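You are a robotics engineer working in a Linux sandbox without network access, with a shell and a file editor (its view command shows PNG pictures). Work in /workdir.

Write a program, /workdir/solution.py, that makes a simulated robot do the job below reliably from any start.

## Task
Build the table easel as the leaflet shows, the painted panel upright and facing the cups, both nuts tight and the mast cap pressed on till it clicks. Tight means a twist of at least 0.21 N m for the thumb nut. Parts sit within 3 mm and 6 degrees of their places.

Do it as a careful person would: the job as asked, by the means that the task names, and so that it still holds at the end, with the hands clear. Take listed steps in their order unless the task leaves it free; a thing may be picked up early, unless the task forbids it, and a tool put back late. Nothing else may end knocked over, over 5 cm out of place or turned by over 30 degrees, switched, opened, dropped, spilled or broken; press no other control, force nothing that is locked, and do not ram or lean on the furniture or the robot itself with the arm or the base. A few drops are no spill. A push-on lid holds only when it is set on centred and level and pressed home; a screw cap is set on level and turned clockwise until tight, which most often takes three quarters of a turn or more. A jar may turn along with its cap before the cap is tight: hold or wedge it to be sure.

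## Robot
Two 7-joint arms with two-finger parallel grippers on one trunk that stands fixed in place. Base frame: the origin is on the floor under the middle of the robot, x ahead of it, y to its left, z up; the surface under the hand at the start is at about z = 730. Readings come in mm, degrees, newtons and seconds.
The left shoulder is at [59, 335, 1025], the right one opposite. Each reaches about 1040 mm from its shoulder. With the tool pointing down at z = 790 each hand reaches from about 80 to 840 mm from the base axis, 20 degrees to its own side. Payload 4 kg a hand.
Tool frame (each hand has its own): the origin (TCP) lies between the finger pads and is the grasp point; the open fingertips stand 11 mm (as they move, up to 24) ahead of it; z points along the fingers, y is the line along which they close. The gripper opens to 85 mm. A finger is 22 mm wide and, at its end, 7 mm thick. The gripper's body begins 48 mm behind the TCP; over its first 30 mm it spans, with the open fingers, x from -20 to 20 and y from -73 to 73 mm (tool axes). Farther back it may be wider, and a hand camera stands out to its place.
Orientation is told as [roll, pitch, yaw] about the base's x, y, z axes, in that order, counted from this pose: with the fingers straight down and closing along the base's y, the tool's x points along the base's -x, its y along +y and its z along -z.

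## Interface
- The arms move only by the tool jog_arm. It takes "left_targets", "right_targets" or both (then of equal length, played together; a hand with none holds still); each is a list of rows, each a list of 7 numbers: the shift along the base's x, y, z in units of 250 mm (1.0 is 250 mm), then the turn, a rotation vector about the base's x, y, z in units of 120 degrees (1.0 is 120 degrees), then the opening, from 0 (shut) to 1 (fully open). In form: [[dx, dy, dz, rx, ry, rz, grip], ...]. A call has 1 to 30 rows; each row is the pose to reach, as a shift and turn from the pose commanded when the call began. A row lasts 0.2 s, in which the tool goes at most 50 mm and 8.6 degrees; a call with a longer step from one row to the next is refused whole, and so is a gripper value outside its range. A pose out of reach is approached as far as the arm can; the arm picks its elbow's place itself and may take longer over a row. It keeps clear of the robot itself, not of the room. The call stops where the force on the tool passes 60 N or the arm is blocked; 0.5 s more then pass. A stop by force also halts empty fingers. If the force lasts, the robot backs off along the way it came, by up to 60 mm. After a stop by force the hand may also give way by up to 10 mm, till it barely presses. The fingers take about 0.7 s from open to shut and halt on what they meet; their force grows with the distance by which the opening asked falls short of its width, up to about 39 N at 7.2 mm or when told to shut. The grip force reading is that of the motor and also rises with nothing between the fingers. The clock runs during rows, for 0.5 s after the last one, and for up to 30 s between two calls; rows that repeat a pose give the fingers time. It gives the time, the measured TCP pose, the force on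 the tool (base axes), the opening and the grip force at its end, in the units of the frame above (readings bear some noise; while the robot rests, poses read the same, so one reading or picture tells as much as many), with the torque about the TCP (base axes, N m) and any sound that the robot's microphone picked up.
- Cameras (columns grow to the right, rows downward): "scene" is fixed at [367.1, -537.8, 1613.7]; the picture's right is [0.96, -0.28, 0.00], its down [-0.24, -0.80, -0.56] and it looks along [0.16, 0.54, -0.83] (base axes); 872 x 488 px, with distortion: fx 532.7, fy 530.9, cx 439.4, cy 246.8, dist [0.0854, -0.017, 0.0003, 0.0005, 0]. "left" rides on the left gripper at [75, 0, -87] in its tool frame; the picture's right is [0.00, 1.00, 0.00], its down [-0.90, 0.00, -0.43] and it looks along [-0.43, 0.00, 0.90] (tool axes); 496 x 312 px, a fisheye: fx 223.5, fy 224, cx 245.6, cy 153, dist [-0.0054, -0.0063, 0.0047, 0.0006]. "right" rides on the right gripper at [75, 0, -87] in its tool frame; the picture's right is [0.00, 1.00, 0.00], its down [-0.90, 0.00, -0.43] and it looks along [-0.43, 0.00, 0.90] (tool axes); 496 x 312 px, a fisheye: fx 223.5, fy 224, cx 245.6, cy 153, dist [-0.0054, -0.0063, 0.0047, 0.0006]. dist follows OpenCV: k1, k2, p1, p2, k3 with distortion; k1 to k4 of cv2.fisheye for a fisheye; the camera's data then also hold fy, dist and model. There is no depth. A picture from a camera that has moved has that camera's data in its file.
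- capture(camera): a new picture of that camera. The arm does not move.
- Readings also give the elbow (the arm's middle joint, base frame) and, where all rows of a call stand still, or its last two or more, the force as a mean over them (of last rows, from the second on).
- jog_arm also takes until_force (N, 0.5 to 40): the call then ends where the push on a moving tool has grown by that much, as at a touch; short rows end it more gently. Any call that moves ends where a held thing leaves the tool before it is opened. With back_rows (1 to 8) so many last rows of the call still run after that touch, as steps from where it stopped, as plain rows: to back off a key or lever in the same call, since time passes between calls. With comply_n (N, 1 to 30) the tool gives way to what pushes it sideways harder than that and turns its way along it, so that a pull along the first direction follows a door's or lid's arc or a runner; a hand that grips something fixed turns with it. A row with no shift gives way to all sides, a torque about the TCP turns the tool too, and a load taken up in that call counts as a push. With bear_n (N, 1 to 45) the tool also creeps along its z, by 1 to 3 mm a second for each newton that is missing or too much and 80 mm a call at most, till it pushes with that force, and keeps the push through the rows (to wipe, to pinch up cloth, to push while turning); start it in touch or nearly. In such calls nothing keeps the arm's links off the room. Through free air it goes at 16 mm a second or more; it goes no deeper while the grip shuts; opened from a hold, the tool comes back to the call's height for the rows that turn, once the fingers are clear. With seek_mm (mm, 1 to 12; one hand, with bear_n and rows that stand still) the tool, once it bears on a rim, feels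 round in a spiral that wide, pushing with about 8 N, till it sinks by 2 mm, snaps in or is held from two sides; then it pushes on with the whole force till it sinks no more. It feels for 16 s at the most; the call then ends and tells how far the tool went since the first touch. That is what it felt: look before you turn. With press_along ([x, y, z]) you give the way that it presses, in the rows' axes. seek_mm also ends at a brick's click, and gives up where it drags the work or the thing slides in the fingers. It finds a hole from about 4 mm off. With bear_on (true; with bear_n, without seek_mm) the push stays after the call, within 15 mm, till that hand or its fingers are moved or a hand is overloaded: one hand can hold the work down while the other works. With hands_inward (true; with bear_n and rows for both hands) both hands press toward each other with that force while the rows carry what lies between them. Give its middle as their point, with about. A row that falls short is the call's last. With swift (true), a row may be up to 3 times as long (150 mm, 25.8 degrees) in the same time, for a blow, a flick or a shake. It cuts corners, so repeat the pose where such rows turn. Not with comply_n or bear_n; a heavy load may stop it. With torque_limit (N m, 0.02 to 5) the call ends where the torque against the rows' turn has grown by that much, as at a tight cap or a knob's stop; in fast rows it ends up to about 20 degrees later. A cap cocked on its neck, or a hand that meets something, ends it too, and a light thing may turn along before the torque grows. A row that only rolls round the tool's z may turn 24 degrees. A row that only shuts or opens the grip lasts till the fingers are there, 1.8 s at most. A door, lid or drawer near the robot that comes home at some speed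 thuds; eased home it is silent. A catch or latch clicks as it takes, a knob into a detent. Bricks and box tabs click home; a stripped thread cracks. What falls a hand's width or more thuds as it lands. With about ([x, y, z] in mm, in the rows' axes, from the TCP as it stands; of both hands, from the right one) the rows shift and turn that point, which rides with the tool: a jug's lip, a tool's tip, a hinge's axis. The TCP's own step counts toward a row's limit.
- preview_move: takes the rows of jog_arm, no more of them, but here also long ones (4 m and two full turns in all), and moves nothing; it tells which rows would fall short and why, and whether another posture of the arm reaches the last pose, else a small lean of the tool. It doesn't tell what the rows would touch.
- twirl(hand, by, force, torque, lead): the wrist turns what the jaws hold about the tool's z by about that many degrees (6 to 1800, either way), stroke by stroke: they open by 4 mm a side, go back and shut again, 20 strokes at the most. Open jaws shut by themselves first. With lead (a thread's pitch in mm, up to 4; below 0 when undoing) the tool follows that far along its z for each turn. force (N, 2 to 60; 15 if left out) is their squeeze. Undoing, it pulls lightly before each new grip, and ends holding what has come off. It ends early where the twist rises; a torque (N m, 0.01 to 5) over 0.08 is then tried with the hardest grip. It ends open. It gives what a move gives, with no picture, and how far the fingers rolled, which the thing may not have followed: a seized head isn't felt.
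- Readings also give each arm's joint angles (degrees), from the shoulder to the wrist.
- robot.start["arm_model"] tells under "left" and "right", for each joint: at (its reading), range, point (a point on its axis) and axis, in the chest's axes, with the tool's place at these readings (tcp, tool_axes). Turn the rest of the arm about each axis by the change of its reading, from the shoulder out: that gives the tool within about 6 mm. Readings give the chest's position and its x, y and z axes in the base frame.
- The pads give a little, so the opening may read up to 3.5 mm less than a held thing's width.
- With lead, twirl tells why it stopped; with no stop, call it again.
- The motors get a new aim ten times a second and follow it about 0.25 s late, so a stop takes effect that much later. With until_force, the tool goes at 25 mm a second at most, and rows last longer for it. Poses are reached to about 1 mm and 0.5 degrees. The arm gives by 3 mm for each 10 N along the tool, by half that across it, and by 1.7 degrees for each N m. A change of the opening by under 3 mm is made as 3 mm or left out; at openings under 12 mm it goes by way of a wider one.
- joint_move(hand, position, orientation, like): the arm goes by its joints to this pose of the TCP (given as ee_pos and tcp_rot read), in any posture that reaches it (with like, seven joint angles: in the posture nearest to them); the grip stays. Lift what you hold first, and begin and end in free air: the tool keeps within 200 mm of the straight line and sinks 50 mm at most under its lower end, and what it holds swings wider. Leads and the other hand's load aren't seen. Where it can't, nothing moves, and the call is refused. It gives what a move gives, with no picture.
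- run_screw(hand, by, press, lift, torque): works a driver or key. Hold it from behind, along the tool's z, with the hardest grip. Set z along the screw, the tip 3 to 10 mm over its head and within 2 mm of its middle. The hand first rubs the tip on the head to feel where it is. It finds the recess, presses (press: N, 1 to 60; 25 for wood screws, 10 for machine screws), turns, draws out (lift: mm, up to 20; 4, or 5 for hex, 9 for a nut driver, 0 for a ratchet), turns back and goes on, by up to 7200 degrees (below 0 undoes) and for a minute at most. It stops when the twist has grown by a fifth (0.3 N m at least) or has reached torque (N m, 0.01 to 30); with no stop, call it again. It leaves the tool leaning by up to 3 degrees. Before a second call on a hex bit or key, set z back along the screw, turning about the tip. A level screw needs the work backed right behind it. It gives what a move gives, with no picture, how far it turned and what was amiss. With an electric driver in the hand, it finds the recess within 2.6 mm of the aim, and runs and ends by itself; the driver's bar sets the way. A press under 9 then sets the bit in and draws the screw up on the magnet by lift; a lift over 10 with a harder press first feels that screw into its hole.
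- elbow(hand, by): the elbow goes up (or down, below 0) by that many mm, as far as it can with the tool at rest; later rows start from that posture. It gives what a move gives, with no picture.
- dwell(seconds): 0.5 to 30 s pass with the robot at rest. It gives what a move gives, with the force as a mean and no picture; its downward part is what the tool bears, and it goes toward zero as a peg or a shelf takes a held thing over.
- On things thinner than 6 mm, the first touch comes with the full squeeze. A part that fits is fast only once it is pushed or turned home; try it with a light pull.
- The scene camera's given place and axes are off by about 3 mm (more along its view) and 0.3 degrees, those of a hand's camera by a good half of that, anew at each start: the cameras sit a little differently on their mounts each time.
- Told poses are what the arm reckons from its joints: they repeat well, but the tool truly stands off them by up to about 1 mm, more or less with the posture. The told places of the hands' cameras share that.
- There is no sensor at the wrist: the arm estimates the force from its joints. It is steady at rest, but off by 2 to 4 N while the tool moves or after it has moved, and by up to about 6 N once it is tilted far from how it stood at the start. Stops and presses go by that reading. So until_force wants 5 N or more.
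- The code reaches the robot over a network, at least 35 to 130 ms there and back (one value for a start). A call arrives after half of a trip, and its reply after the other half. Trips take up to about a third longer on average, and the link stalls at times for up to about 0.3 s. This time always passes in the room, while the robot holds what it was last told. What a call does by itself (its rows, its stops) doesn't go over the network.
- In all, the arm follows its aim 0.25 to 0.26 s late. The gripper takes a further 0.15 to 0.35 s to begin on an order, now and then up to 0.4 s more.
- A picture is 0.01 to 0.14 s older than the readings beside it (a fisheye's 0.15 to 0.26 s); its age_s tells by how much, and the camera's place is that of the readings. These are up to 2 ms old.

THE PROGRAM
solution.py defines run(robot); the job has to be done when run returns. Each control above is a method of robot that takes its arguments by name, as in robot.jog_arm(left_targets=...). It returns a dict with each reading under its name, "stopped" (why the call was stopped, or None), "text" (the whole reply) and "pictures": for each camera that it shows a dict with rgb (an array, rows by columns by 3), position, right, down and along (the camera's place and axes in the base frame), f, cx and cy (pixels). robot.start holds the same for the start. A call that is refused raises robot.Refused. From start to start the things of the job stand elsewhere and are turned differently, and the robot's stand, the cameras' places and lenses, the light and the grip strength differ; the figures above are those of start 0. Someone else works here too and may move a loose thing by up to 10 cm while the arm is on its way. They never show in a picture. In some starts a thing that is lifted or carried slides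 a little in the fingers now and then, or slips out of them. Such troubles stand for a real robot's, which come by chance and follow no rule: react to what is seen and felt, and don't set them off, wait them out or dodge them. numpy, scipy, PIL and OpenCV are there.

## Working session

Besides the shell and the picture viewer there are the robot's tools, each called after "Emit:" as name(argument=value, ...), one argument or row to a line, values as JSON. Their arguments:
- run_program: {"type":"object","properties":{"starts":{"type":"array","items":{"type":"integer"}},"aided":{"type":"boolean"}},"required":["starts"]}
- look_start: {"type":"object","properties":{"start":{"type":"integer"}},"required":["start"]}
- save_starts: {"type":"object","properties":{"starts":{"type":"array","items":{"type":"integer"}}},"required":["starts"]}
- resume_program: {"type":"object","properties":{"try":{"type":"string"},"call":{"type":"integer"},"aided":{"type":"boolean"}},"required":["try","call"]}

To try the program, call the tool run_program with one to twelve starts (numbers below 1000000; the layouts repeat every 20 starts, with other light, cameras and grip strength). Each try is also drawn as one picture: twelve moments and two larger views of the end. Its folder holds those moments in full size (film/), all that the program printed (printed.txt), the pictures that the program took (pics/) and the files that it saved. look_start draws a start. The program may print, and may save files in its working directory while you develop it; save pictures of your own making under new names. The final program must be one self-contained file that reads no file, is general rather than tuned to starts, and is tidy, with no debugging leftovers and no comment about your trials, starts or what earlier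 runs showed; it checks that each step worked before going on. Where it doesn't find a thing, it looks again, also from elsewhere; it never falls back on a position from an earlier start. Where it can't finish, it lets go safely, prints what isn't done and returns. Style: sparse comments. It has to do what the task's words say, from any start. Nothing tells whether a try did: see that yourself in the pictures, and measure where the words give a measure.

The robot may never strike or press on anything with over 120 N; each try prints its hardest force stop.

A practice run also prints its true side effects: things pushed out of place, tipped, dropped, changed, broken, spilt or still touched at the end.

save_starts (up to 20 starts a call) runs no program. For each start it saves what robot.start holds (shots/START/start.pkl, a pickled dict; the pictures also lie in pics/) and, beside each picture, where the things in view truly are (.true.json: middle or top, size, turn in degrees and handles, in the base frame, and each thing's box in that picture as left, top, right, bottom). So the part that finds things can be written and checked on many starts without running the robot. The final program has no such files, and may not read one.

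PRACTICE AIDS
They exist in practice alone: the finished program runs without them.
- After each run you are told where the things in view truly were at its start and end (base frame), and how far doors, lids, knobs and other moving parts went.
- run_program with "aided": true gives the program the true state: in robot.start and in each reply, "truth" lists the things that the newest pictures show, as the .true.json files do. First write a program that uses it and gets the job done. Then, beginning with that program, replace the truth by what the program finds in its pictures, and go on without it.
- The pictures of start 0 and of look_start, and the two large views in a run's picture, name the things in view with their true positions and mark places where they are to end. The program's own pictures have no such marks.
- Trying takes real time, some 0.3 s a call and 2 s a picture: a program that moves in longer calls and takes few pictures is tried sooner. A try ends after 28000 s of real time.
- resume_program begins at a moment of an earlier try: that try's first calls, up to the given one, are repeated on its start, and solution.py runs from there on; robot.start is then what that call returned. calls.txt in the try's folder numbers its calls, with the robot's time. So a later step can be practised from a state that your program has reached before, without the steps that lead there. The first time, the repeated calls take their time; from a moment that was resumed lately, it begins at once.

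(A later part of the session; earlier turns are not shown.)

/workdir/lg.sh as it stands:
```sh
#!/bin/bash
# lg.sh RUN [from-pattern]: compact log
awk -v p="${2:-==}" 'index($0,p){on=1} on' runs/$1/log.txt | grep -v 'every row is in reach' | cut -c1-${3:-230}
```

Emit:
run_program(
  starts=[164,165,166,167,168,169,170,171,172,173,174,175],
)

```text
start 164: the program ran to its end; ended at 1207 s after 619 calls; force stops 0; side effects: none; picture: runs/059_start164/film.png
truly, at the start (base frame, mm): easel upright middle [452.0, 140.0, 752.0], turned -90.0 degrees; thick washer middle [315.0, -235.0, 752.0], turned -90.0 degrees; white water cup middle [364.0, -457.0, 759.0], turned 58.0 degrees; easel upright middle [452.0, 196.0, 752.0], turned -90.0 degrees; thick washer middle [315.0, -285.0, 752.0], turned -90.0 degrees; white water cup middle [551.0, -243.0, 759.0], turned -47.0 degrees; dark peg middle [403.0, -225.0, 750.0], turned -90.0 degrees; dark peg middle [403.0, -277.0, 750.0], turned -90.0 degrees; dark peg middle [387.0, -329.0, 750.0], turned -90.0 degrees; grooved ledge middle [277.0, -17.0, 757.0], turned -83.0 degrees; easel cross rail middle [395.0, 260.0, 753.0], turned -172.0 degrees; short mast middle [362.0, 327.0, 749.0], turned -90.0 degrees; painted panel middle [548.0, -345.0, 817.0], turned -90.0 degrees; panel clamp middle [527.0, 368.0, 749.0], turned 51.0 degrees; thumb nut middle [483.0, -208.0, 749.0], turned 128.0 degrees; thumb nut middle [462.0, -418.0, 749.0], turned 12.0 degrees
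truly, at the end (base frame, mm): easel upright middle [510.0, -135.0, 850.0], turned -92.0 degrees; thick washer middle [510.0, -135.0, 938.0], turned -32.0 degrees; white water cup middle [430.0, -9.0, 777.0], turned 88.0 degrees; easel upright middle [510.0, 45.0, 850.0], turned -93.0 degrees; thick washer middle [510.0, 45.0, 938.0], turned -6.0 degrees; white water cup middle [430.0, -81.0, 777.0], turned -31.0 degrees; dark peg middle [516.0, -45.0, 927.0], turned -91.0 degrees; grooved ledge middle [503.0, -45.0, 818.0], turned -90.0 degrees; easel cross rail middle [510.0, -46.0, 925.0], turned 90.0 degrees; short mast middle [510.0, -46.0, 958.0], turned -90.0 degrees; painted panel middle [486.0, -45.0, 888.0], turned -90.0 degrees; panel clamp middle [497.0, -46.0, 964.0], turned -90.0 degrees; thumb nut middle [510.0, -135.0, 947.0], turned 114.0 degrees; thumb nut middle [510.0, 45.0, 947.0], turned 30.0 degrees; mast cap middle [510.0, -46.0, 1003.0], turned -111.0 degrees

start 165: the program ran to its end; ended at 1235 s after 644 calls; force stops 0; side effects: none; picture: runs/059_start165/film.png
truly, at the start (base frame, mm): easel upright middle [502.0, 240.0, 752.0], turned -90.0 degrees; thick washer middle [365.0, -135.0, 752.0], turned -90.0 degrees; white water cup middle [490.0, -325.0, 759.0], turned -26.0 degrees; easel upright middle [502.0, 296.0, 752.0], turned -90.0 degrees; thick washer middle [365.0, -185.0, 752.0], turned -90.0 degrees; white water cup middle [547.0, -257.0, 759.0], turned 149.0 degrees; dark peg middle [453.0, -125.0, 750.0], turned -90.0 degrees; dark peg middle [453.0, -177.0, 750.0], turned -90.0 degrees; dark peg middle [437.0, -229.0, 750.0], turned -90.0 degrees; grooved ledge middle [375.0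, 55.0, 757.0], turned -90.0 degrees; easel cross rail middle [623.0, 451.0, 753.0], turned -47.0 degrees; short mast middle [412.0, 427.0, 749.0], turned -90.0 degrees; painted panel middle [598.0, -245.0, 817.0], turned -90.0 degrees; panel clamp middle [472.0, 484.0, 749.0], turned -79.0 degrees; thumb nut middle [314.0, -119.0, 740.0], turned 74.0 degrees; thumb nut middle [413.0, -353.0, 749.0], turned 153.0 degrees
truly, at the end (base frame, mm): easel upright middle [561.0, -35.0, 850.0], turned -92.0 degrees; white water cup middle [480.0, 90.0, 777.0], turned -11.0 degrees; easel upright middle [560.0, 145.0, 850.0], turned -92.0 degrees; thick washer middle [560.0, 145.0, 938.0], turned -85.0 degrees; white water cup middle [481.0, 18.0, 777.0], turned 161.0 degrees; grooved ledge middle [553.0, 55.0, 818.0], turned -90.0 degrees; easel cross rail middle [560.0, 54.0, 925.0], turned -89.0 degrees; short mast middle [561.0, 55.0, 958.0], turned -89.0 degrees; painted panel middle [538.0, 55.0, 888.0], turned -90.0 degrees; panel clamp middle [549.0, 55.0, 964.0], turned -89.0 degrees; thumb nut middle [561.0, -35.0, 947.0], turned 128.0 degrees; thumb nut middle [560.0, 145.0, 947.0], turned 155.0 degrees; mast cap middle [562.0, 55.0, 1003.0], turned 74.0 degrees

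start 166: the program ran to its end; ended at 1274 s after 654 calls; force stops 0; side effects: none; picture: runs/059_start166/film.png
truly, at the start (base frame, mm): easel upright middle [502.0, 240.0, 752.0], turned -90.0 degrees; thick washer middle [365.0, -135.0, 752.0], turned -90.0 degrees; white water cup middle [459.0, -304.0, 759.0], turned -84.0 degrees; easel upright middle [502.0, 296.0, 752.0], turned -90.0 degrees; thick washer middle [365.0, -185.0, 752.0], turned -90.0 degrees; white water cup middle [551.0, -315.0, 759.0], turned -45.0 degrees; dark peg middle [453.0, -125.0, 750.0], turned -90.0 degrees; dark peg middle [453.0, -177.0, 750.0], turned -90.0 degrees; dark peg middle [437.0, -229.0, 750.0], turned -90.0 degrees; grooved ledge middle [375.0, 55.0, 757.0], turned -90.0 degrees; easel cross rail middle [490.0, 360.0, 753.0], turned 0.0 degrees; short mast middle [412.0, 427.0, 749.0], turned -90.0 degrees; painted panel middle [598.0, -245.0, 817.0], turned -90.0 degrees; panel clamp middle [373.0, 497.0, 743.0], turned -25.0 degrees; thumb nut middle [390.0, -273.0, 749.0], turned -95.0 degrees; thumb nut middle [352.0, -227.0, 749.0], turned -13.0 degrees
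truly, at the end (base frame, mm): easel upright middle [560.0, -35.0, 850.0], turned -92.0 degrees; thick washer middle [560.0, -35.0, 938.0], turned -81.0 degrees; white water cup middle [480.0, 19.0, 777.0], turned -70.0 degrees; easel upright middle [560.0, 145.0, 850.0], turned -92.0 degrees; white water cup middle [480.0, 91.0, 777.0], turned -15.0 degrees; dark peg middle [566.0, 55.0, 927.0], turned -89.0 degrees; grooved ledge middle [553.0, 55.0, 818.0], turned -90.0 degrees; easel cross rail middle [560.0, 54.0, 925.0], turned -90.0 degrees; short mast middle [560.0, 54.0, 958.0], turned -90.0 degrees; painted panel middle [536.0, 54.0, 888.0], turned -90.0 degrees; panel clamp middle [548.0, 54.0, 964.0], turned -90.0 degrees; thumb nut middle [560.0, 145.0, 947.0], turned -122.0 degrees; thumb nut middle [560.0, -35.0, 947.0], turned -25.0 degrees; mast cap middle [561.0, 54.0, 1003.0], turned -39.0 degrees

start 167: the program ran to its end; ended at 1180 s after 603 calls; force stops 0; side effects: none; picture: runs/059_start167/film.png
truly, at the start (base frame, mm): easel upright middle [602.0, 290.0, 752.0], turned -90.0 degrees; thick washer middle [465.0, -85.0, 752.0], turned -90.0 degrees; white water cup middle [430.0, -291.0, 759.0], turned -88.0 degrees; easel upright middle [602.0, 346.0, 752.0], turned -90.0 degrees; thick washer middle [465.0, -135.0, 752.0], turned -90.0 degrees; white water cup middle [689.0, -304.0, 759.0], turned 99.0 degrees; dark peg middle [553.0, -75.0, 750.0], turned -90.0 degrees; dark peg middle [553.0, -127.0, 750.0], turned -90.0 degrees; dark peg middle [537.0, -179.0, 750.0], turned -90.0 degrees; grooved ledge middle [475.0, 105.0, 757.0], turned -90.0 degrees; easel cross rail middle [590.0, 410.0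, 753.0], turned 0.0 degrees; short mast middle [512.0, 477.0, 749.0], turned -90.0 degrees; painted panel middle [698.0, -195.0, 817.0], turned -90.0 degrees; panel clamp middle [648.0, 507.0, 752.0], turned -145.0 degrees; thumb nut middle [539.0, -338.0, 744.0], turned 177.0 degrees; thumb nut middle [633.0, -249.0, 749.0], turned 78.0 degrees
truly, at the end (base frame, mm): easel upright middle [661.0, 15.0, 850.0], turned -92.0 degrees; thick washer middle [660.0, 15.0, 938.0], turned -80.0 degrees; white water cup middle [581.0, 141.0, 777.0], turned -73.0 degrees; easel upright middle [661.0, 195.0, 850.0], turned -93.0 degrees; thick washer middle [661.0, 195.0, 938.0], turned -84.0 degrees; white water cup middle [581.0, 69.0, 777.0], turned 114.0 degrees; grooved ledge middle [654.0, 105.0, 818.0], turned -90.0 degrees; easel cross rail middle [661.0, 106.0, 925.0], turned -90.0 degrees; short mast middle [661.0, 106.0, 958.0], turned -90.0 degrees; painted panel middle [637.0, 107.0, 888.0], turned -90.0 degrees; panel clamp middle [649.0, 106.0, 964.0], turned -90.0 degrees; thumb nut middle [661.0, 195.0, 947.0], turned 24.0 degrees; thumb nut middle [661.0, 15.0, 947.0], turned 80.0 degrees; mast cap middle [662.0, 106.0, 1003.0], turned 19.0 degrees

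start 168: the program ran to its end; ended at 1222 s after 644 calls; force stops 0; side effects: none; picture: runs/059_start168/film.png
truly, at the start (base frame, mm): easel upright middle [502.0, 190.0, 752.0], turned -90.0 degrees; thick washer middle [365.0, -185.0, 752.0], turned -90.0 degrees; white water cup middle [529.0, -286.0, 759.0], turned -130.0 degrees; easel upright middle [502.0, 246.0, 752.0], turned -90.0 degrees; thick washer middle [365.0, -235.0, 752.0], turned -90.0 degrees; white water cup middle [641.0, 8.0, 759.0], turned -178.0 degrees; dark peg middle [453.0, -175.0, 750.0], turned -90.0 degrees; dark peg middle [453.0, -227.0, 750.0], turned -90.0 degrees; dark peg middle [437.0, -279.0, 750.0], turned -90.0 degrees; grooved ledge middle [361.0, -45.0, 757.0], turned 95.0 degrees; easel cross rail middle [429.0, 324.0, 753.0], turned -6.0 degrees; short mast middle [412.0, 377.0, 749.0], turned -90.0 degrees; painted panel middle [598.0, -295.0, 817.0], turned -90.0 degrees; panel clamp middle [507.0, 441.0, 747.0], turned 61.0 degrees; thumb nut middle [480.0, -349.0, 749.0], turned 179.0 degrees; thumb nut middle [489.0, -416.0, 749.0], turned 137.0 degrees
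truly, at the end (base frame, mm): easel upright middle [562.0, -85.0, 850.0], turned -92.0 degrees; white water cup middle [481.0, 40.0, 777.0], turned -112.0 degrees; easel upright middle [561.0, 95.0, 850.0], turned -92.0 degrees; thick washer middle [561.0, 95.0, 938.0], turned -85.0 degrees; white water cup middle [481.0, -31.0, 777.0], turned -180.0 degrees; grooved ledge middle [554.0, 5.0, 818.0], turned -90.0 degrees; easel cross rail middle [560.0, 5.0, 925.0], turned -90.0 degrees; short mast middle [561.0, 5.0, 958.0], turned -90.0 degrees; painted panel middle [538.0, 6.0, 888.0], turned -90.0 degrees; panel clamp middle [549.0, 5.0, 965.0], turned -90.0 degrees; thumb nut middle [562.0, -85.0, 947.0], turned -176.0 degrees; thumb nut middle [561.0, 94.0, 947.0], turned 152.0 degrees; mast cap middle [562.0, 5.0, 1003.0], turned 131.0 degrees

start 169: the program ran to its end; ended at 1211 s after 619 calls; force stops 0; side effects: none; picture: runs/059_start169/film.png
truly, at the start (base frame, mm): easel upright middle [602.0, 340.0, 752.0], turned -90.0 degrees; thick washer middle [465.0, -35.0, 752.0], turned -90.0 degrees; white water cup middle [619.0, -314.0, 749.0], turned -5.0 degrees; easel upright middle [602.0, 396.0, 752.0], turned -90.0 degrees; thick washer middle [465.0, -85.0, 752.0], turned -90.0 degrees; white water cup middle [780.0, 41.0, 752.0], turned -86.0 degrees; dark peg middle [553.0, -25.0, 750.0], turned -90.0 degrees; dark peg middle [553.0, -77.0, 750.0], turned -90.0 degrees; dark peg middle [537.0, -129.0, 750.0], turned -90.0 degrees; grooved ledge middle [475.0, 155.0, 757.0], turned -90.0 degrees; easel cross rail middle [590.0, 460.0, 753.0], turned 0.0 degrees; short mast middle [512.0, 527.0, 749.0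], turned -90.0 degrees; painted panel middle [698.0, -145.0, 817.0], turned -90.0 degrees; panel clamp middle [602.0, 583.0, 747.0], turned -24.0 degrees; thumb nut middle [541.0, -269.0, 749.0], turned 71.0 degrees; thumb nut middle [506.0, -189.0, 749.0], turned -64.0 degrees
truly, at the end (base frame, mm): easel upright middle [661.0, 65.0, 850.0], turned -92.0 degrees; thick washer middle [661.0, 65.0, 938.0], turned -79.0 degrees; white water cup middle [581.0, 191.0, 777.0], turned 99.0 degrees; easel upright middle [660.0, 245.0, 850.0], turned -92.0 degrees; thick washer middle [660.0, 245.0, 938.0], turned -86.0 degrees; white water cup middle [581.0, 118.0, 777.0], turned -37.0 degrees; dark peg middle [666.0, 154.0, 927.0], turned -90.0 degrees; grooved ledge middle [653.0, 155.0, 818.0], turned -90.0 degrees; easel cross rail middle [660.0, 155.0, 925.0], turned -89.0 degrees; short mast middle [661.0, 155.0, 958.0], turned -90.0 degrees; painted panel middle [637.0, 155.0, 888.0], turned -90.0 degrees; panel clamp middle [648.0, 155.0, 964.0], turned -90.0 degrees; thumb nut middle [660.0, 245.0, 947.0], turned 113.0 degrees; thumb nut middle [661.0, 65.0, 947.0], turned -84.0 degrees; mast cap middle [661.0, 155.0, 1003.0], turned 8.0 degrees

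start 170: the program ran to its end; ended at 1443 s after 705 calls; force stops 0; side effects: none; picture: runs/059_start170/film.png
truly, at the start (base frame, mm): easel upright middle [452.0, 340.0, 752.0], turned -90.0 degrees; thick washer middle [315.0, -35.0, 752.0], turned -90.0 degrees; white water cup middle [479.0, -314.0, 749.0], turned -2.0 degrees; easel upright middle [452.0, 396.0, 752.0], turned -90.0 degrees; thick washer middle [315.0, -85.0, 752.0], turned -90.0 degrees; white water cup middle [625.0, -173.0, 752.0], turned 134.0 degrees; dark peg middle [403.0, -25.0, 750.0], turned -90.0 degrees; dark peg middle [403.0, -77.0, 750.0], turned -90.0 degrees; dark peg middle [387.0, -129.0, 750.0], turned -90.0 degrees; grooved ledge middle [294.0, 279.0, 757.0], turned -88.0 degrees; easel cross rail middle [440.0, 460.0, 753.0], turned 0.0 degrees; short mast middle [362.0, 527.0, 749.0], turned -90.0 degrees; painted panel middle [549.0, -145.0, 817.0], turned -90.0 degrees; panel clamp middle [449.0, 601.0, 744.0], turned -85.0 degrees; thumb nut middle [392.0, -273.0, 749.0], turned 102.0 degrees; thumb nut middle [462.0, -199.0, 749.0], turned -75.0 degrees
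truly, at the end (base frame, mm): easel upright middle [510.0, 65.0, 850.0], turned -92.0 degrees; thick washer middle [510.0, 65.0, 938.0], turned -99.0 degrees; white water cup middle [430.0, 191.0, 777.0], turned 135.0 degrees; easel upright middle [509.0, 245.0, 850.0], turned -93.0 degrees; thick washer middle [509.0, 245.0, 938.0], turned -79.0 degrees; white water cup middle [430.0, 119.0, 777.0], turned 178.0 degrees; dark peg middle [515.0, 154.0, 927.0], turned -91.0 degrees; grooved ledge middle [503.0, 155.0, 818.0], turned -90.0 degrees; easel cross rail middle [509.0, 155.0, 925.0], turned -90.0 degrees; short mast middle [510.0, 154.0, 958.0], turned -89.0 degrees; painted panel middle [487.0, 156.0, 888.0], turned -90.0 degrees; panel clamp middle [498.0, 154.0, 964.0], turned -89.0 degrees; thumb nut middle [509.0, 245.0, 947.0], turned 66.0 degrees; thumb nut middle [510.0, 65.0, 947.0], turned -67.0 degrees; mast cap middle [511.0, 154.0, 1003.0], turned 74.0 degrees

start 171: the program ran to its end; ended at 1156 s after 617 calls; force stops 0; side effects: none; picture: runs/059_start171/film.png
truly, at the start (base frame, mm): easel upright middle [502.0, 190.0, 752.0], turned -90.0 degrees; thick washer middle [365.0, -185.0, 752.0], turned -90.0 degrees; white water cup middle [365.0, -318.0, 759.0], turned -75.0 degrees; easel upright middle [502.0, 246.0, 752.0], turned -90.0 degrees; thick washer middle [365.0, -235.0, 752.0], turned -90.0 degrees; white water cup middle [639.0, -165.0, 759.0], turned 152.0 degrees; dark peg middle [453.0, -175.0, 750.0], turned -90.0 degrees; dark peg middle [453.0, -227.0, 750.0], turned -90.0 degrees; dark peg middle [437.0, -279.0, 750.0], turned -90.0 degrees; grooved ledge middle [375.0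, 5.0, 757.0], turned -90.0 degrees; easel cross rail middle [402.0, 457.0, 743.0], turned 177.0 degrees; short mast middle [412.0, 377.0, 749.0], turned -90.0 degrees; painted panel middle [599.0, -295.0, 817.0], turned -90.0 degrees; panel clamp middle [620.0, 347.0, 749.0], turned -39.0 degrees; thumb nut middle [316.0, -135.0, 742.0], turned -93.0 degrees; thumb nut middle [500.0, -439.0, 744.0], turned 178.0 degrees
truly, at the end (base frame, mm): easel upright middle [557.0, -84.0, 850.0], turned -94.0 degrees; thick washer middle [557.0, -85.0, 938.0], turned -96.0 degrees; white water cup middle [365.0, -318.0, 759.0], turned -75.0 degrees; easel upright middle [562.0, 96.0, 850.0], turned -94.0 degrees; thick washer middle [561.0, 96.0, 938.0], turned -92.0 degrees; white water cup middle [476.0, -355.0, 759.0], turned 132.0 degrees; dark peg middle [554.0, -84.0, 799.0], turned -94.0 degrees; grooved ledge middle [552.0, 6.0, 818.0], turned -92.0 degrees; easel cross rail middle [559.0, 5.0, 925.0], turned 89.0 degrees; short mast middle [559.0, 5.0, 958.0], turned -91.0 degrees; painted panel middle [408.0, 10.0, 761.0], turned -91.0 degrees; panel clamp middle [547.0, 5.0, 939.0], turned -91.0 degrees; thumb nut middle [557.0, -84.0, 947.0], turned 172.0 degrees; thumb nut middle [562.0, 96.0, 947.0], turned -150.0 degrees; mast cap middle [452.0, 296.0, 753.0], turned -46.0 degrees
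Not done: there is no way to take the clamp; still to fit: clamp, cap, cup

start 172: the program ran to its end; ended at 1163 s after 598 calls; force stops 0; side effects: none; picture: runs/059_start172/film.png
truly, at the start (base frame, mm): easel upright middle [502.0, 240.0, 752.0], turned -90.0 degrees; thick washer middle [365.0, -135.0, 752.0], turned -90.0 degrees; white water cup middle [480.0, -338.0, 759.0], turned 59.0 degrees; easel upright middle [502.0, 296.0, 752.0], turned -90.0 degrees; thick washer middle [365.0, -185.0, 752.0], turned -90.0 degrees; white water cup middle [654.0, -212.0, 759.0], turned -149.0 degrees; dark peg middle [453.0, -125.0, 750.0], turned -90.0 degrees; dark peg middle [453.0, -177.0, 750.0], turned -90.0 degrees; dark peg middle [437.0, -229.0, 750.0], turned -90.0 degrees; grooved ledge middle [325.0, 79.0, 757.0], turned 80.0 degrees; easel cross rail middle [490.0, 360.0, 753.0], turned 0.0 degrees; short mast middle [412.0, 427.0, 749.0], turned -90.0 degrees; painted panel middle [599.0, -245.0, 817.0], turned -90.0 degrees; panel clamp middle [518.0, 427.0, 753.0], turned -90.0 degrees; thumb nut middle [418.0, -52.0, 749.0], turned -6.0 degrees; thumb nut middle [501.0, -234.0, 749.0], turned 148.0 degrees
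truly, at the end (base frame, mm): easel upright middle [560.0, -35.0, 850.0], turned -92.0 degrees; thick washer middle [561.0, -35.0, 938.0], turned -80.0 degrees; white water cup middle [480.0, 90.0, 777.0], turned 75.0 degrees; easel upright middle [560.0, 145.0, 850.0], turned -93.0 degrees; white water cup middle [480.0, 18.0, 777.0], turned -140.0 degrees; dark peg middle [558.0, -34.0, 800.0], turned -91.0 degrees; dark peg middle [566.0, 55.0, 927.0], turned -89.0 degrees; grooved ledge middle [553.0, 55.0, 818.0], turned -90.0 degrees; easel cross rail middle [560.0, 55.0, 925.0], turned -89.0 degrees; short mast middle [560.0, 55.0, 958.0], turned -89.0 degrees; painted panel middle [536.0, 55.0, 888.0], turned -90.0 degrees; panel clamp middle [548.0, 55.0, 964.0], turned -89.0 degrees; thumb nut middle [560.0, -35.0, 947.0], turned -25.0 degrees; thumb nut middle [560.0, 145.0, 947.0], turned 128.0 degrees; mast cap middle [561.0, 55.0, 1003.0], turned -106.0 degrees

start 173: the program ran to its end; ended at 1210 s after 614 calls; force stops 0; side effects: none; picture: runs/059_start173/film.png
truly, at the start (base frame, mm): easel upright middle [602.0, 290.0, 752.0], turned -90.0 degrees; thick washer middle [465.0, -85.0, 752.0], turned -90.0 degrees; white water cup middle [570.0, -321.0, 759.0], turned 31.0 degrees; easel upright middle [602.0, 346.0, 752.0], turned -90.0 degrees; thick washer middle [465.0, -135.0, 752.0], turned -90.0 degrees; white water cup middle [688.0, -85.0, 759.0], turned 178.0 degrees; dark peg middle [553.0, -75.0, 750.0], turned -90.0 degrees; dark peg middle [553.0, -127.0, 750.0], turned -90.0 degrees; dark peg middle [537.0, -179.0, 750.0], turned -90.0 degrees; grooved ledge middle [480.0, 139.0, 757.0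], turned 97.0 degrees; easel cross rail middle [658.0, 432.0, 753.0], turned 4.0 degrees; short mast middle [512.0, 477.0, 749.0], turned -90.0 degrees; painted panel middle [698.0, -195.0, 817.0], turned -90.0 degrees; panel clamp middle [706.0, 536.0, 744.0], turned 176.0 degrees; thumb nut middle [507.0, -311.0, 749.0], turned 72.0 degrees; thumb nut middle [428.0, -267.0, 749.0], turned 116.0 degrees
truly, at the end (base frame, mm): easel upright middle [661.0, 15.0, 850.0], turned -92.0 degrees; thick washer middle [661.0, 15.0, 938.0], turned -76.0 degrees; white water cup middle [581.0, 141.0, 777.0], turned 61.0 degrees; easel upright middle [660.0, 195.0, 850.0], turned -93.0 degrees; thick washer middle [661.0, 195.0, 938.0], turned -87.0 degrees; white water cup middle [581.0, 69.0, 777.0], turned 179.0 degrees; dark peg middle [667.0, 104.0, 927.0], turned -91.0 degrees; grooved ledge middle [653.0, 105.0, 818.0], turned -90.0 degrees; easel cross rail middle [660.0, 105.0, 925.0], turned -90.0 degrees; short mast middle [661.0, 105.0, 958.0], turned -90.0 degrees; painted panel middle [637.0, 106.0, 888.0], turned -90.0 degrees; panel clamp middle [648.0, 104.0, 965.0], turned -90.0 degrees; thumb nut middle [661.0, 15.0, 947.0], turned 73.0 degrees; thumb nut middle [660.0, 195.0, 947.0], turned 150.0 degrees; mast cap middle [661.0, 105.0, 1003.0], turned 108.0 degrees

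start 174: the program ran to its end; ended at 1122 s after 592 calls; force stops 0; side effects: none; picture: runs/059_start174/film.png
truly, at the start (base frame, mm): easel upright middle [652.0, 190.0, 752.0], turned -90.0 degrees; thick washer middle [515.0, -185.0, 752.0], turned -90.0 degrees; white water cup middle [608.0, -441.0, 753.0], turned 86.0 degrees; easel upright middle [652.0, 246.0, 752.0], turned -90.0 degrees; thick washer middle [515.0, -235.0, 752.0], turned -90.0 degrees; white water cup middle [842.0, -274.0, 747.0], turned 164.0 degrees; dark peg middle [603.0, -175.0, 750.0], turned -90.0 degrees; dark peg middle [603.0, -227.0, 750.0], turned -90.0 degrees; dark peg middle [587.0, -279.0, 750.0], turned -90.0 degrees; grooved ledge middle [485.0, 17.0, 757.0], turned -92.0 degrees; easel cross rail middle [544.0, 339.0, 753.0], turned 179.0 degrees; short mast middle [562.0, 377.0, 749.0], turned -90.0 degrees; painted panel middle [748.0, -295.0, 817.0], turned -90.0 degrees; panel clamp middle [762.0, 448.0, 743.0], turned -11.0 degrees; thumb nut middle [690.0, -270.0, 749.0], turned 146.0 degrees; thumb nut middle [466.0, -432.0, 740.0], turned 106.0 degrees
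truly, at the end (base frame, mm): easel upright middle [675.0, -84.0, 850.0], turned -92.0 degrees; thick washer middle [675.0, -84.0, 938.0], turned -95.0 degrees; white water cup middle [594.0, 41.0, 777.0], turned 130.0 degrees; easel upright middle [674.0, 96.0, 850.0], turned -92.0 degrees; thick washer middle [675.0, 96.0, 938.0], turned -83.0 degrees; white water cup middle [595.0, -31.0, 777.0], turned -177.0 degrees; dark peg middle [680.0, 6.0, 927.0], turned -92.0 degrees; grooved ledge middle [667.0, 6.0, 818.0], turned -90.0 degrees; easel cross rail middle [674.0, 6.0, 925.0], turned 90.0 degrees; short mast middle [674.0, 6.0, 958.0], turned -90.0 degrees; painted panel middle [651.0, 6.0, 888.0], turned -90.0 degrees; panel clamp middle [662.0, 6.0, 964.0], turned -90.0 degrees; thumb nut middle [675.0, -84.0, 947.0], turned 137.0 degrees; thumb nut middle [674.0, 96.0, 947.0], turned -120.0 degrees; mast cap middle [675.0, 6.0, 1003.0], turned -8.0 degrees

start 175: the program ran to its end; ended at 1108 s after 580 calls; force stops 0; side effects: none; picture: runs/059_start175/film.png
truly, at the start (base frame, mm): easel upright middle [552.0, 240.0, 752.0], turned -90.0 degrees; thick washer middle [415.0, -135.0, 752.0], turned -90.0 degrees; white water cup middle [524.0, -357.0, 759.0], turned 96.0 degrees; easel upright middle [552.0, 296.0, 752.0], turned -90.0 degrees; thick washer middle [415.0, -185.0, 752.0], turned -90.0 degrees; white water cup middle [606.0, -277.0, 759.0], turned -83.0 degrees; dark peg middle [503.0, -125.0, 750.0], turned -90.0 degrees; dark peg middle [503.0, -177.0, 750.0], turned -90.0 degrees; dark peg middle [487.0, -229.0, 750.0], turned -90.0 degrees; grooved ledge middle [425.0, 91.0, 757.0],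 turned -74.0 degrees; easel cross rail middle [540.0, 360.0, 753.0], turned 0.0 degrees; short mast middle [462.0, 427.0, 749.0], turned -90.0 degrees; painted panel middle [649.0, -245.0, 817.0], turned -90.0 degrees; panel clamp middle [549.0, 499.0, 745.0], turned 94.0 degrees; thumb nut middle [366.0, -357.0, 742.0], turned -107.0 degrees; thumb nut middle [457.0, -340.0, 749.0], turned 25.0 degrees
truly, at the end (base frame, mm): easel upright middle [610.0, -34.0, 850.0], turned -92.0 degrees; white water cup middle [531.0, 91.0, 777.0], turned 110.0 degrees; easel upright middle [610.0, 145.0, 850.0], turned -93.0 degrees; thick washer middle [610.0, 145.0, 938.0], turned -85.0 degrees; white water cup middle [530.0, 19.0, 777.0], turned -68.0 degrees; grooved ledge middle [603.0, 55.0, 818.0], turned -90.0 degrees; easel cross rail middle [610.0, 55.0, 925.0], turned -89.0 degrees; short mast middle [611.0, 55.0, 958.0], turned -90.0 degrees; painted panel middle [587.0, 55.0, 888.0], turned -90.0 degrees; panel clamp middle [599.0, 55.0, 964.0], turned -90.0 degrees; thumb nut middle [610.0, 145.0, 947.0], turned 141.0 degrees; thumb nut middle [610.0, -34.0, 947.0], turned 30.0 degrees; mast cap middle [612.0, 55.0, 1003.0], turned -138.0 degrees
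```

```bash
cd /workdir; bash lg.sh 059_start171 "plan ('panel'" 220 | head -60; for s in 164 165 166 167 168 169 170 172 173 174 175; do echo -n "$s "; grep -h "faced\|nudged" runs/059_start$s/log.txt | cut -c1-110 | tr '\n' '|'; echo; done
```

```text
plan ('panel', 0) right w4 [  0. -36. 138.] c14.7 (z[ 0.1 -0.  -1. ] x[-0. -1.  0.] s548) (z[ 0.  0. -1.] x[-0. -1. -0.] s621) [18 18]
   moved panel 50 144 280 1 [-2.1  0.9 -0.1 -0.  -1.5  0.1]
979 take #[110] panel m0.82 [-2.1  0.9 -0.1 -0.  -1.5  0.1]
   grip 3.9 4 [-0.43  0.3   0.29  0.05 -0.07  0.06] [-0.53  0.2   0.09]
1001 watch #[112] panel m0.71 ledge m0.72 [ 0.2 -0.7  0.3 -0.3  0.  -0.2]
   heard thud
   STOP stopped in row 15 (right hand): the held thing left the tool; the commanded pose is now the measured one []
   slip? 0.13 0.17 [  0.2 -17.2 -11.1 -17.1   0.    0.2]
1012 sight #[113] panel m0.24 ledge m0.71 hold [-0.  -0.8  0.   0.3  0.  -0.2] site [ 1.  -0.7  0.   0.   0.  -0.5]
   slip? 0.41 0.39 [-0.7 -2.8 -4.  -7.6  0.7 -0.2]
1014 sight #[114] panel m0.33 ledge m0.64 hold [-0.3  1.5 -0.  -0.6 -0.1  0.1] site [ 0.3 -0.  -0.   0.   0.  -0.1]
   home False left -1.1 off [ 0.6  0.4 -0. ] [0.6 0.6 1.6] [-0.22 -0.02 -0.23]
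1024 done #[115] panel m0.32 [ 0.4 -0.2 -0.   0.   0.5 -2. ]
== ('clamp', 0) t=1023.9 cpu=112 mem=188
plan ('clamp', 0) left w40 [-12.   0.   6.] c7.6 (z[-0.1 -0.1 -1. ] x[-0.6 -0.8  0.2] s604) (z[ 0.  0. -1.] x[-1.  0. -0.] s648) [54 54]
1034 take #[116] clamp m0.85 [ 0.5 -0.1  0.  -0.   0.   0. ]
   grip 40.0 40 [ 0.26  0.49  0.39 -0.23 -0.14 -0.17] [ 0.06  0.49 -0.01]
   slip? 0.24 0.50 [-0.3 -0.5 -2.4 -0.2 -4.4  0.5]
   moved clamp 144 225 456 6 [-0.3 -0.5 -2.4 -0.2 -4.4  0.5]
1044 sight #[118] clamp m0.71 mast m0.71 hold [ 0.7 -0.2  1.4  0.1 -4.5  0.1] site [-1.6 -0.   0.2 -0.6 -0.2  0.2]
1047 sight #[119] clamp m0.76 mast m0.00 hold [-0.1 -0.  -0.  -0.  -0.1  0.1] site [-0.6 -0.3 -0.   0.2 -0.3  0. ]
   landed True 1.1 1.2 [-1.7  1.8  2. ] [-0.19 -0.3  -0.04]
   drawn 1.5 [-3.2  1.8  0.2] [-0.18 -0.52  0.1 ]
1059 angled #[120] clamp m0.54 False [5.63 5.63] [-1.2  4.2  1.3] [-0.48 -0.26  0.16]
   home False left -0.9 off [ 0.1 -0.8  0. ] [-1.1  4.7 -0.9] [-0.43 -0.31 -0.02]
1065 done #[121] clamp m0.13 [-1.3  0.9 -0.1 -0.   0.  -0. ]
1068 again #[122] clamp m0.09 0.16992003354899105
   moved clamp -141 -36 996 2 [ 1.9 -3.8 -0.1 -0.2 -0.7  1.7]
1073 again #[123] clamp m0.15 0.12299010247900048
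clamp (0.33, 0.75, 508, -86, 787, 82, False) (0.55, 0.66, 455, -97, 794, 105, True) (0.39, 0.64, 466, -88, 775, 11, False)
1089 recover #[124, 125] clamp m0.66
   risen 0 [ 457.  -41. 1170.] [  70.   33.   13.   52. -147.  -98. -145.]
   unwound left [  70.   33.   13.   52. -147.  -98. -145.] [-43.  20. -28.  75.   9.  87. 136.] 15.2s (0.42426406871189104, 0.17315466812055572)
1118 inspect #[126, 127] clamp m0.10
   miss [ 1.14  0.07  0.58  0.03 -0.01  0.05]
1122 gone #[128] clamp m0.06
clamp (0.35, 0.6, 575, -107, 776, 92, False) (0.22, 0.71, 544, -106, 779, 92, False) (0.28, 0.61, 491, -8, 794, 90, False)
clamp (0.5, 0.65, 587, 11, 796, 87, True) (0.41, 0.71, 564, -109, 791, 94, False) (0.37, 0.75, 577, -95, 792, 84, False)
1146 recover #[129, 130, 131, 132] clamp m0.49
1146 inspect #[] clamp m0.00
   unwound right [-23.  17.   2.  76.  -1.  87. 145.] [-42.  20. -27.  75.   9.  88. 136.] 2.1s (0.43588989435404907, 0.3605550008201936)
EXC Traceback (most recent call last):
  File "solution.py", line 2885, in run
    builder.build()
    ~~~~~~~~~~~~~^^
  File "<string>", line 25, in _build
  File "solution.py", line 2851, in build
    self.fit(step)
    ~~~~~~~~^^^^^^
  File "<string>", line 21, in _fit
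  File "solution.py", line 2494, in fit
    self.persist(attempt, choose)
    ~~~~~~~~~~~~^^^^^^^^^^^^^^^^^
  File "solution.py", line 2424, in persist
    if action(self.examined(thing)):
       ~~~~~~^^^^^^^^^^^^^^^^^^^^^^
  File "solution.py", line 2470, in attempt
    self.restage(thing, track)
    ~~~~~~~~~~~~^^^^^^^^^^^^^^
  File "solution.py", line 2182, in restage
164 1180 faced #[137] panel m0.77 ledge m0.73 [-2.02 -0.02  0.74]|
165 1175 faced #[134] panel m0.74 ledge m0.72 [-1.82 -1.34  0.92]|   nudged left 4.0 [ 0.9  0.3 -2.2] [-0.08  0.    0.09]|1211 faced #[136] panel m0.72 ledge m0.71 [-0.66  0.15  0.64]|
166 1261 faced #[141] panel m0.72 ledge m0.71 [-1.93 -1.07  0.86]|
167 1151 faced #[129] panel m0.80 ledge m0.69 [-0.56  1.47  0.6 ]|
168 1163 faced #[139] panel m0.72 ledge m0.74 [-2.37 -0.77  0.83]|   nudged left 4.0 [ 1.8 -3.   0.5] [0.55 0.08 0.  ]|1199 faced #[141] panel m0.70 ledge m0.70 [-0.58  0.7   0.63]|
169 1174 faced #[137] panel m0.78 ledge m0.73 [-1.62 -0.38  0.76]|
170 1427 faced #[148] panel m0.68 ledge m0.69 [-2.06  0.76  0.82]|
172 1146 faced #[130] panel m0.71 ledge m0.65 [-1.19 -0.37  0.5 ]|
173 1184 faced #[134] panel m0.78 ledge m0.71 [-1.27  0.18  0.69]|
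174 1097 faced #[135] panel m0.75 ledge m0.72 [-2.21  0.42  0.9 ]|
175 1082 faced #[127] panel m0.77 ledge m0.77 [-1.71 -0.49  0.91]|
```

```bash
cd /workdir; for d in runs/0{28,30,37,40,54,58,59}_start* runs/02[0-7]_start*; do [ -f $d/log.txt ] && awk -v d=${d#runs/} '/^== /{k=$2} /left the tool/{print d, k}' $d/log.txt; done | awk '{c[$2]++; l[$2]=l[$2]" "$1} END{for(k in c) print k, c[k], l[k]}' | sed 's/_start/:/g'; sed -n 1,322p src/h_rig.py
```

```text
('upright', 8  028:82 040:123 058:152 059:170 059:173 020:9 025:44 027:9
('peg', 128  028:80 028:80 028:83 028:83 028:84 028:84 028:85 028:85 028:87 028:88 028:88 028:89 028:90 028:90 030:100 030:101 030:102 030:102 030:94 030:99 037:105 037:105 037:106 037:107 037:108 037:108 037:109 037:110 037:111 037:111 037:111 037:112 037:114 040:118 040:119 040:119 040:121 040:121 040:122 040:122 040:123 040:123 040:124 040:124 040:126 040:126 054:129 054:130 054:131 054:131 054:134 054:135 054:136 054:138 054:139 058:152 058:154 058:155 058:155 058:156 058:156 058:157 058:158 058:158 058:159 058:160 058:160 058:162 058:163 059:164 059:166 059:167 059:168 059:168 059:169 059:169 059:173 059:174 059:175 020:14 020:2 020:9 021:10 021:11 021:16 021:16 021:16 021:19 021:7 024:13 024:16 024:2 024:23 024:29 024:34 024:6 024:7 025:40 025:45 025:48 025:48 025:49 025:50 025:50 025:54 025:56 025:57 025:59 026:49 026:49 026:62 026:62 026:63 026:64 026:64 026:66 026:67 026:72 026:72 026:73 026:74 026:75 027:0 027:0 027:3 027:3 027:5 027:9
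('nut', 6  037:109 037:115 020:14 020:14 021:4 024:15
('panel', 6  028:86 037:109 059:166 059:171 020:16 020:2
('mast', 2  040:119 024:15
('cap', 25  028:80 028:84 028:85 028:88 030:102 037:110 037:112 040:116 054:130 054:132 054:134 054:137 054:138 058:152 058:152 058:160 058:162 021:16 025:48 025:48 025:48 025:50 025:57 026:74 026:74
('rail', 8  030:94 054:135 054:135 054:137 020:2 024:6 025:44 025:59
('washer', 3  040:124 059:171 025:49
('cup', 3  037:108 037:108 059:168
('ledge', 7  028:87 037:109 037:110 059:164 024:29 025:44 025:44


# ---------------------------------------------------------------- moving and looking

# The table stands in a corner: the arms keep within this distance to the left of the mat's middle.
WALL = 662.
# From this height a hand may swing about without meeting the easel.
HIGH = 1170.


class Astray(Exception):
    """A thing is not where it was believed to be."""


class Lost(Failed):
    """A thing is nowhere to be seen."""


class Blocked(Failed):
    """An arm was held up on its way."""


class Rig:
    """The robot and what it knows of the table."""

    def __init__(self, robot):
        self.robot = robot
        self.arms = [Arm(robot.start, name) for name in ('left', 'right')]
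        self.things, self.fitted, self.views, self.faults = [], {}, [], []
        self.mat = self.base = None
        self.heard, self.redone = '', set()
        self.reply = robot.start  # dev

    def read(self, reply):
        for arm in self.arms:
            arm.read(reply)
            if arm.thing:
                arm.thing.T = arm.at @ arm.hold
        self.heard += str(reply.get('heard') or '')
        self.reply = reply  # dev
        if reply.get('heard'): log('   heard', reply['heard'])  # dev

    def jog(self, paths, touching=False, **options):
        """Plays each arm's poses. Returns why the robot stopped, if it did."""
        count = max(map(len, paths.values())) + 1
        paths = {arm: list(path) + [path[-1]] * (count - len(path)) for arm, path in paths.items()}
        size = 20 if any(gap(arm.aim, T)[1] > 80 for arm, path in paths.items() for T in path) else 30
        for first in range(0, count, size):
            pieces = {arm: path[first:first + size] for arm, path in paths.items()}
            targets = {f'{arm.name}_targets': rows_for(arm, piece) for arm, piece in pieces.items()}
            reply = self.robot.jog_arm(**targets, **options)
            self.read(reply)
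            stopped = reply['stopped'] or ('out of reach' if 'out of reach' in reply['text'] else '')
            if stopped and 'as was asked' not in stopped: log('   STOP', stopped[:150], [l for l in reply['text'].split('\n') if 'reach' in l])  # dev
            for arm, piece in pieces.items():
                if not stopped:
                    arm.aim = piece[-1]
                elif "row's line" in stopped:
                    line = chain([arm.aim, *piece], .2, 1.)
                    arm.aim = min(line, key=lambda T: np.hypot(*gap(T, arm.at)))
                else:
                    arm.aim = arm.at
            if 'left the tool' in stopped:
                if any(arm.thing for arm in paths):
                    raise Astray
                # Shut fingers that come away from a touch are taken to have lost something.
                here = min(range(first, count)[:size], key=lambda i: sum(np.hypot(*gap(path[i], arm.at)) for arm, path in paths.items()))
                return self.jog({arm: chain([arm.aim, *path[here:]]) for arm, path in paths.items()}, touching, **options)
            if stopped:
                return stopped
        if not touching:
            for arm in paths:
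                # The joints stick a little, so the commanded pose is learnt from many readings.
                miss = offset(arm.at, arm.aim, np.zeros(3))
                if norm(miss[:3]) > 1.2 or norm(miss[3:]) > .6: log('   miss', miss)  # dev
                arm.aim = nudged(arm.aim, miss * (.2 if norm(miss[:3]) < 1.5 and norm(miss[3:]) < .8 else 1), arm.aim[:3, 3])
        return ''

    def move(self, arm, *goals, touching=False):
        if self.jog({arm: chain([arm.aim, *goals])}, touching):
            raise Blocked(f'the {arm.name} arm was held up')

    def feel(self, arm, goal, force=7., step=4.):
        """A straight move that ends at a touch. Tells whether it met something."""
        return bool(self.jog({arm: between(arm.aim, goal, step)}, True, until_force=force))

    def push(self, arm, goal, force=7., step=4.):
        """The same, but the force reading is unsteady, so a stop counts only if it comes again at the same place."""
        stopped = self.feel(arm, goal, force, step)
        for _ in range(3):
            if stopped and gap(arm.at, goal)[0] > .8:
                before, stopped = arm.at, self.feel(arm, goal, force + 1, min(step, 2))
                if gap(arm.at, before)[0] < 1.5:
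                    break
        return stopped

    def jaws(self, arm, width):
        arm.grip = width
        self.jog({arm: [arm.aim]}, True)

    def room(self, arm, *without):
        """What an arm has to keep clear of. For no arm in particular, the other one does not count."""
        things = [t for t in self.things if t not in without and not (arm and t is arm.thing)]
        wall = Solids.of([box(1500, (WALL, WALL + 500), (0, 1500), pose(self.mat.middle))])
        return Room(things, [wall] + [a.bulk() for a in self.arms if arm and a is not arm])

    def balls(self, arm):
        if arm.thing:
            return np.vstack([hand_balls(round(arm.opening)), load_balls(arm.thing, arm.hold)])
        return hand_balls(round(max(arm.opening, arm.grip)))

    def travel(self, arm, goal, then=()):
        """Takes the hand to a pose, around what is in the way, if it can go on from there. Tells whether it went."""
        room, balls = self.room(arm), self.balls(arm)
        path, q = arm.route(arm.q, arm.aim, goal, balls, room, then)
        for y, yaw in itertools.product((200, 420), (60, 200)):
            if path is None:
                middle = pose([460, y * arm.side, 1100], rot(Z * yaw * arm.side) @ DOWN)
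                first, q = arm.route(arm.q, arm.aim, middle, balls, room)
                more, q = arm.route(q, middle, goal, balls, room, then) if first else (None, None)
                path = more and first + more
        if path is None:
            return False
        q = arm.follow(arm.q, path)[-1]  # dev
        began = self.reply['t']  # dev
        arm.trail = [arm.aim, *path]
        stopped = self.jog({arm: path})
        log('   travel', arm.name, len(path), '%.1fs' % (self.reply['t'] - began), np.degrees(q).round(), np.degrees(arm.q).round(), stopped or 'every row is in reach')  # dev
        if stopped and stopped != 'out of reach':
            raise Blocked(f'the {arm.name} arm was held up')
        return not stopped and self.reaches(arm, then)

    def reaches(self, arm, poses):
        """The arm picks its elbow's place itself, so only the robot can tell for sure whether it gets on from here."""
        if not len(poses):
            return True
        reply = self.robot.preview_move(**{f'{arm.name}_targets': rows_for(arm, poses)})
        if 'every row is in reach' not in reply['text']: log('   PREVIEW', np.degrees(arm.q).round(), len(poses), reply['text'][:200])  # dev
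        return 'fall short' not in reply['text']

    def sidle(self, arm):
        """Takes a hand out of a tight spot along the line that leaves it the most room."""
        def freedom(goal):
            space = np.minimum(self.room(arm).space(self.balls(arm), between(arm.aim, goal, 6)), 20)
            return space.min() + space.mean()

        ways = [-arm.aim[:3, 2], Z, *unit(circle(12) + Z), *circle(12)]
        self.push(arm, max((arm.within_reach(shifted(arm.aim, way * 60), REACH, 262) for way in ways), key=freedom), 12, 5)

    def rise(self, arm):
        """Takes a hand up to where its joints can be unwound without sweeping over anything."""
        def above(T, R=LEVEL):
            return arm.within_reach(pose([*T[:2, 3], max(T[2, 3], HIGH)], R @ T[:3, :3]))

        def follow(*way):
            clear = self.room(arm).admits(self.balls(arm), chain([arm.aim, *way], 16, 4), -1)
            if clear:
                self.jog({arm: chain([arm.aim, *way])})
            return clear

        for attempt in range(5):
            for _ in range(3):
                if any(self.travel(arm, above(arm.aim, R)) for R in (swing(arm.aim[:3, 2], -Z), LEVEL)) or follow(above(arm.aim)):
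                    break
                self.sidle(arm)
                log('   sidled', arm.name, arm.at[:3, 3])  # dev
            log('   risen', attempt, arm.aim[:3, 3].round(), np.degrees(arm.q).round())  # dev
            if arm.aim[2, 3] > HIGH - 50:
                return
            # The arm is in its own way: it rolls off the wrist's stop or goes back the way it came, and lifts its elbow.
            if attempt % 2 or not follow(turned(arm.aim, arm.forward(arm.q)[2][6] * -40 * np.sign(arm.q[6]))):
                here = min(range(len(arm.trail)), key=lambda i: np.hypot(*gap(arm.trail[i], arm.aim)))
                follow(*arm.trail[here::-1])
            with contextlib.suppress(self.robot.Refused):
                self.read(self.robot.elbow(hand=arm.name, by=200))
        raise Blocked(f'the {arm.name} arm could not be raised')

    def park(self, arm, afresh=False):
        if gap(arm.aim, arm.rest)[0] > 20 and not self.travel(arm, arm.rest):
            self.rise(arm)
        if afresh or gap(arm.aim, arm.rest)[0] > 20 or not arm.at_ease(arm.q):
            began, q = self.reply['t'], arm.q  # dev
            angles = Rotation.from_matrix(arm.rest[:3, :3] @ DOWN).as_euler('xyz', degrees=True)
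            for _ in range(3):
                with contextlib.suppress(self.robot.Refused):
                    self.read(self.robot.joint_move(hand=arm.name, position=arm.rest[:3, 3].tolist(), orientation=angles.tolist(),
                                                    like=np.degrees(arm.home).tolist()))
                    arm.aim = arm.rest if gap(arm.at, arm.rest)[0] < 3 else arm.at
                    break
            if gap(arm.aim, arm.rest)[0] > 20:
                raise Blocked(f'the {arm.name} arm could not be taken aside')
            log('   unwound', arm.name, np.degrees(q).round(), np.degrees(arm.q).round(), '%.1fs' % (self.reply['t'] - began), gap(arm.at, arm.aim))  # dev

    def reach(self, arm, goal, then=()):
        if not self.travel(arm, goal, then):
            self.park(arm, True)
            self.jaws(arm, arm.grip)
            if not self.travel(arm, goal, then) and not self.travel(arm, goal):
                raise Blocked(f'the {arm.name} arm found no way')

    def unwind(self):
        """Rests an arm whose elbow or wrist has drifted into an awkward posture."""
        for arm in self.arms:
            if not arm.at_ease(arm.route(arm.q, arm.aim, arm.rest, self.balls(arm), self.room(arm))[1]):
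                self.park(arm)

    def other(self, arm):
        return self.arms[arm is self.arms[0]]

    def use(self, arm):
        if not self.other(arm).thing:
            self.park(self.other(arm))

    def look(self, arm):
        reply = self.robot.capture(camera=arm.name)
        picture = reply['pictures'][arm.name]
        # The hand's pose and the camera's are two noisy readings of the same thing.
        arm.lenses.append(inv(arm.at) @ camera_pose(picture))
        lens = squared(np.mean(arm.lenses, 0))
        arm.at = squared((arm.at + camera_pose(picture) @ inv(lens)) / 2)
        if arm.thing:
            arm.thing.T = arm.at @ arm.hold
        view = View(picture, arm.at, arm.opening, arm.mount)
        view.told = arm.at @ lens
        view.number = self.shots = getattr(self, 'shots', -1) + 1  # dev
        view.truth = reply.get('truth')  # dev
        view.before = dict(things=[(t.kind, t.T) for t in self.things], fitted={k: self.things.index(t) for k, t in self.fitted.items() if t in self.things}, hand=arm.name, held=arm.thing and self.things.index(arm.thing), seat=arm.seat, width=arm.plan and arm.plan.grip.width)  # dev
        self.views.append(view)
        return view

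    def vantage(self, target, distance, unlike=(), side=np.zeros(3)):
        """Takes a picture of a point from a clear spot toward a side, unlike the given views. None if there is no such spot."""
        leans = [np.zeros(3)] + [n * a for a in (20, 40, 55) for n in circle(10)]
        turns = [rot(lean) @ rot(Z * yaw) @ DOWN for lean in leans for yaw in range(0, 360, 30)]
        sight = rot(Y * -12) @ Z
        tools = np.array([pose(target - R @ (EYE + sight * distance), R) for R in turns])
        eyes = target - tools[:, :3, :3] @ sight * distance
        alike = sum(20 * ramp(unit(eyes - target) @ unit(v.T[:3, 3] - target), .75, .97) for v in unlike)
        alike -= 60 * unit(eyes - target) @ side
        others = [t for t in self.things if not t.shape.solids.distance(place(inv(t.T), [target])).min() < 8]
        points, spots = target + np.vstack([circle(6) * 15, Z * 5]), []
        for thing in (t for t in others if t.kind != 'mat'):
            points = points[thing.shape.solids.distance(place(inv(thing.T), points)).min(1) > 2]
        for arm in (a for a in self.arms if not a.thing):
            away = np.array([np.dot(gap(arm.aim, T), (.01, .04)) for T in tools])
            spots += [(cost, arm, T, eye) for cost, T, eye in zip(strain(arm, tools) + away + alike, tools, eyes) if cost < np.inf]
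        tries, rooms = 12, {arm: self.room(arm if self.other(arm).thing else None) for arm in self.arms}
        for _, arm, tool, eye in sorted(spots, key=lambda s: s[0]):
            if not any(t.shape.hides(place(inv(t.T), eye), place(inv(t.T), points)).sum() > 1 for t in others if t.kind != 'mat'):
                if rooms[arm].admits(self.balls(arm), [tool], 25):
                    self.use(arm)
                    if self.travel(arm, tool):
                        return self.look(arm)
                    tries -= 1
                    if not tries:
                        break

    # ------------------------------------------------------------ taking stock

    def find_mat(self):
        self.views = [View(self.robot.start['pictures'][a.name], a.at, a.opening, a.mount) for a in self.arms]
        for x in (400, 500, None):
            self.mat = landmark(Chart(self.views, (150, 950), (-650, 750), [], 5.), 'mat', [], np.arange(-8, 9, 2.))
            if self.mat:
                self.things.append(self.mat)
                return
            if x:
                self.jog({a: between(a.aim, pose([x, 230 * a.side, 1120], DOWN)) for a in self.arms})
                for arm in self.arms:
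                    self.look(arm)
        raise Failed('the mat was not found')

    def chart(self, views, cell=3., back=330, others=None):
        x, y = self.mat.middle[:2]
        return Chart(views, (x - 270, x + back), (y - 550, y + 570), others or self.things, cell)

    def tune(self):
        calibrate(self.things, self.views, [FLAT if t.kind in LANDMARKS else doubt(3., .5) for t in self.things], (5, 3, 2, 1.5))

    def survey(self):
        self.find_mat()
        for arm in self.arms:
            arm.mount.patch = place(self.mat.T, grid((-160, 160), (-425, 425), 14, 0.).reshape(-1, 3))
        for x, height, pitch, y in [(-100, 255, 15, y) for y in (0, 160, 320)] + [(0, 270, -5, y) for y in (320, 160, 0)]:
            R = rot(Y * pitch) @ DOWN
            tools = [pose(place(self.mat.T, [x, y + first, height]) - R @ EYE, R) for first in (75, -405)]
            self.jog({arm: between(arm.aim, arm.within_reach(T)) for arm, T in zip(self.arms, tools)})
            for arm in self.arms:
                self.look(arm)
        self.tune()
        self.base = landmark(self.chart(self.views, 5.), 'base', self.things, np.arange(-45, 46, 3.))
        if not self.base:
            raise Failed('the base was not found')
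        self.things.append(self.base)
        chart = self.chart(self.views, 4., 450)
        self.things += filter(None, [landmark(chart, 'leaflet', self.things, np.arange(-40, 41, 2.))])
        self.things += search(chart, 'panel', 1, self.things)
        self.tune()
        self.take_stock()
        self.things += search(self.chart(self.views), 'block', 1, self.things)
        self.tune()
        for fallen in (False, True):
            for spots in ([(200, -300), (200, 0), (200, 300)], [(-80, -460), (-200, 0), (-80, 480)]):
                if self.missing():
                    for x, y in spots:
                        self.vantage(place(self.mat.T, [x, y, 0]), 250, self.views[-6:] if fallen else ())
                    self.take_stock(fallen)
        for thing in list(self.things):
            self.things += fixtures(thing, self.mat)

    def missing(self):
        counts = {kind: n - sum(t.kind == kind for t in self.things) for kind, n in KIT.items()}
        return {kind: n for kind, n in counts.items() if n > 0}

    def take_stock(self, fallen=False):
        for again in (True, False):
            chart = self.chart(self.views)
            for kind, count in self.missing().items():
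                self.things += search(chart, kind, count, self.things, fallen)
            if not (again and [hint for hint in chart.hints[:3] if self.vantage(hint, 230)]):
                break
```

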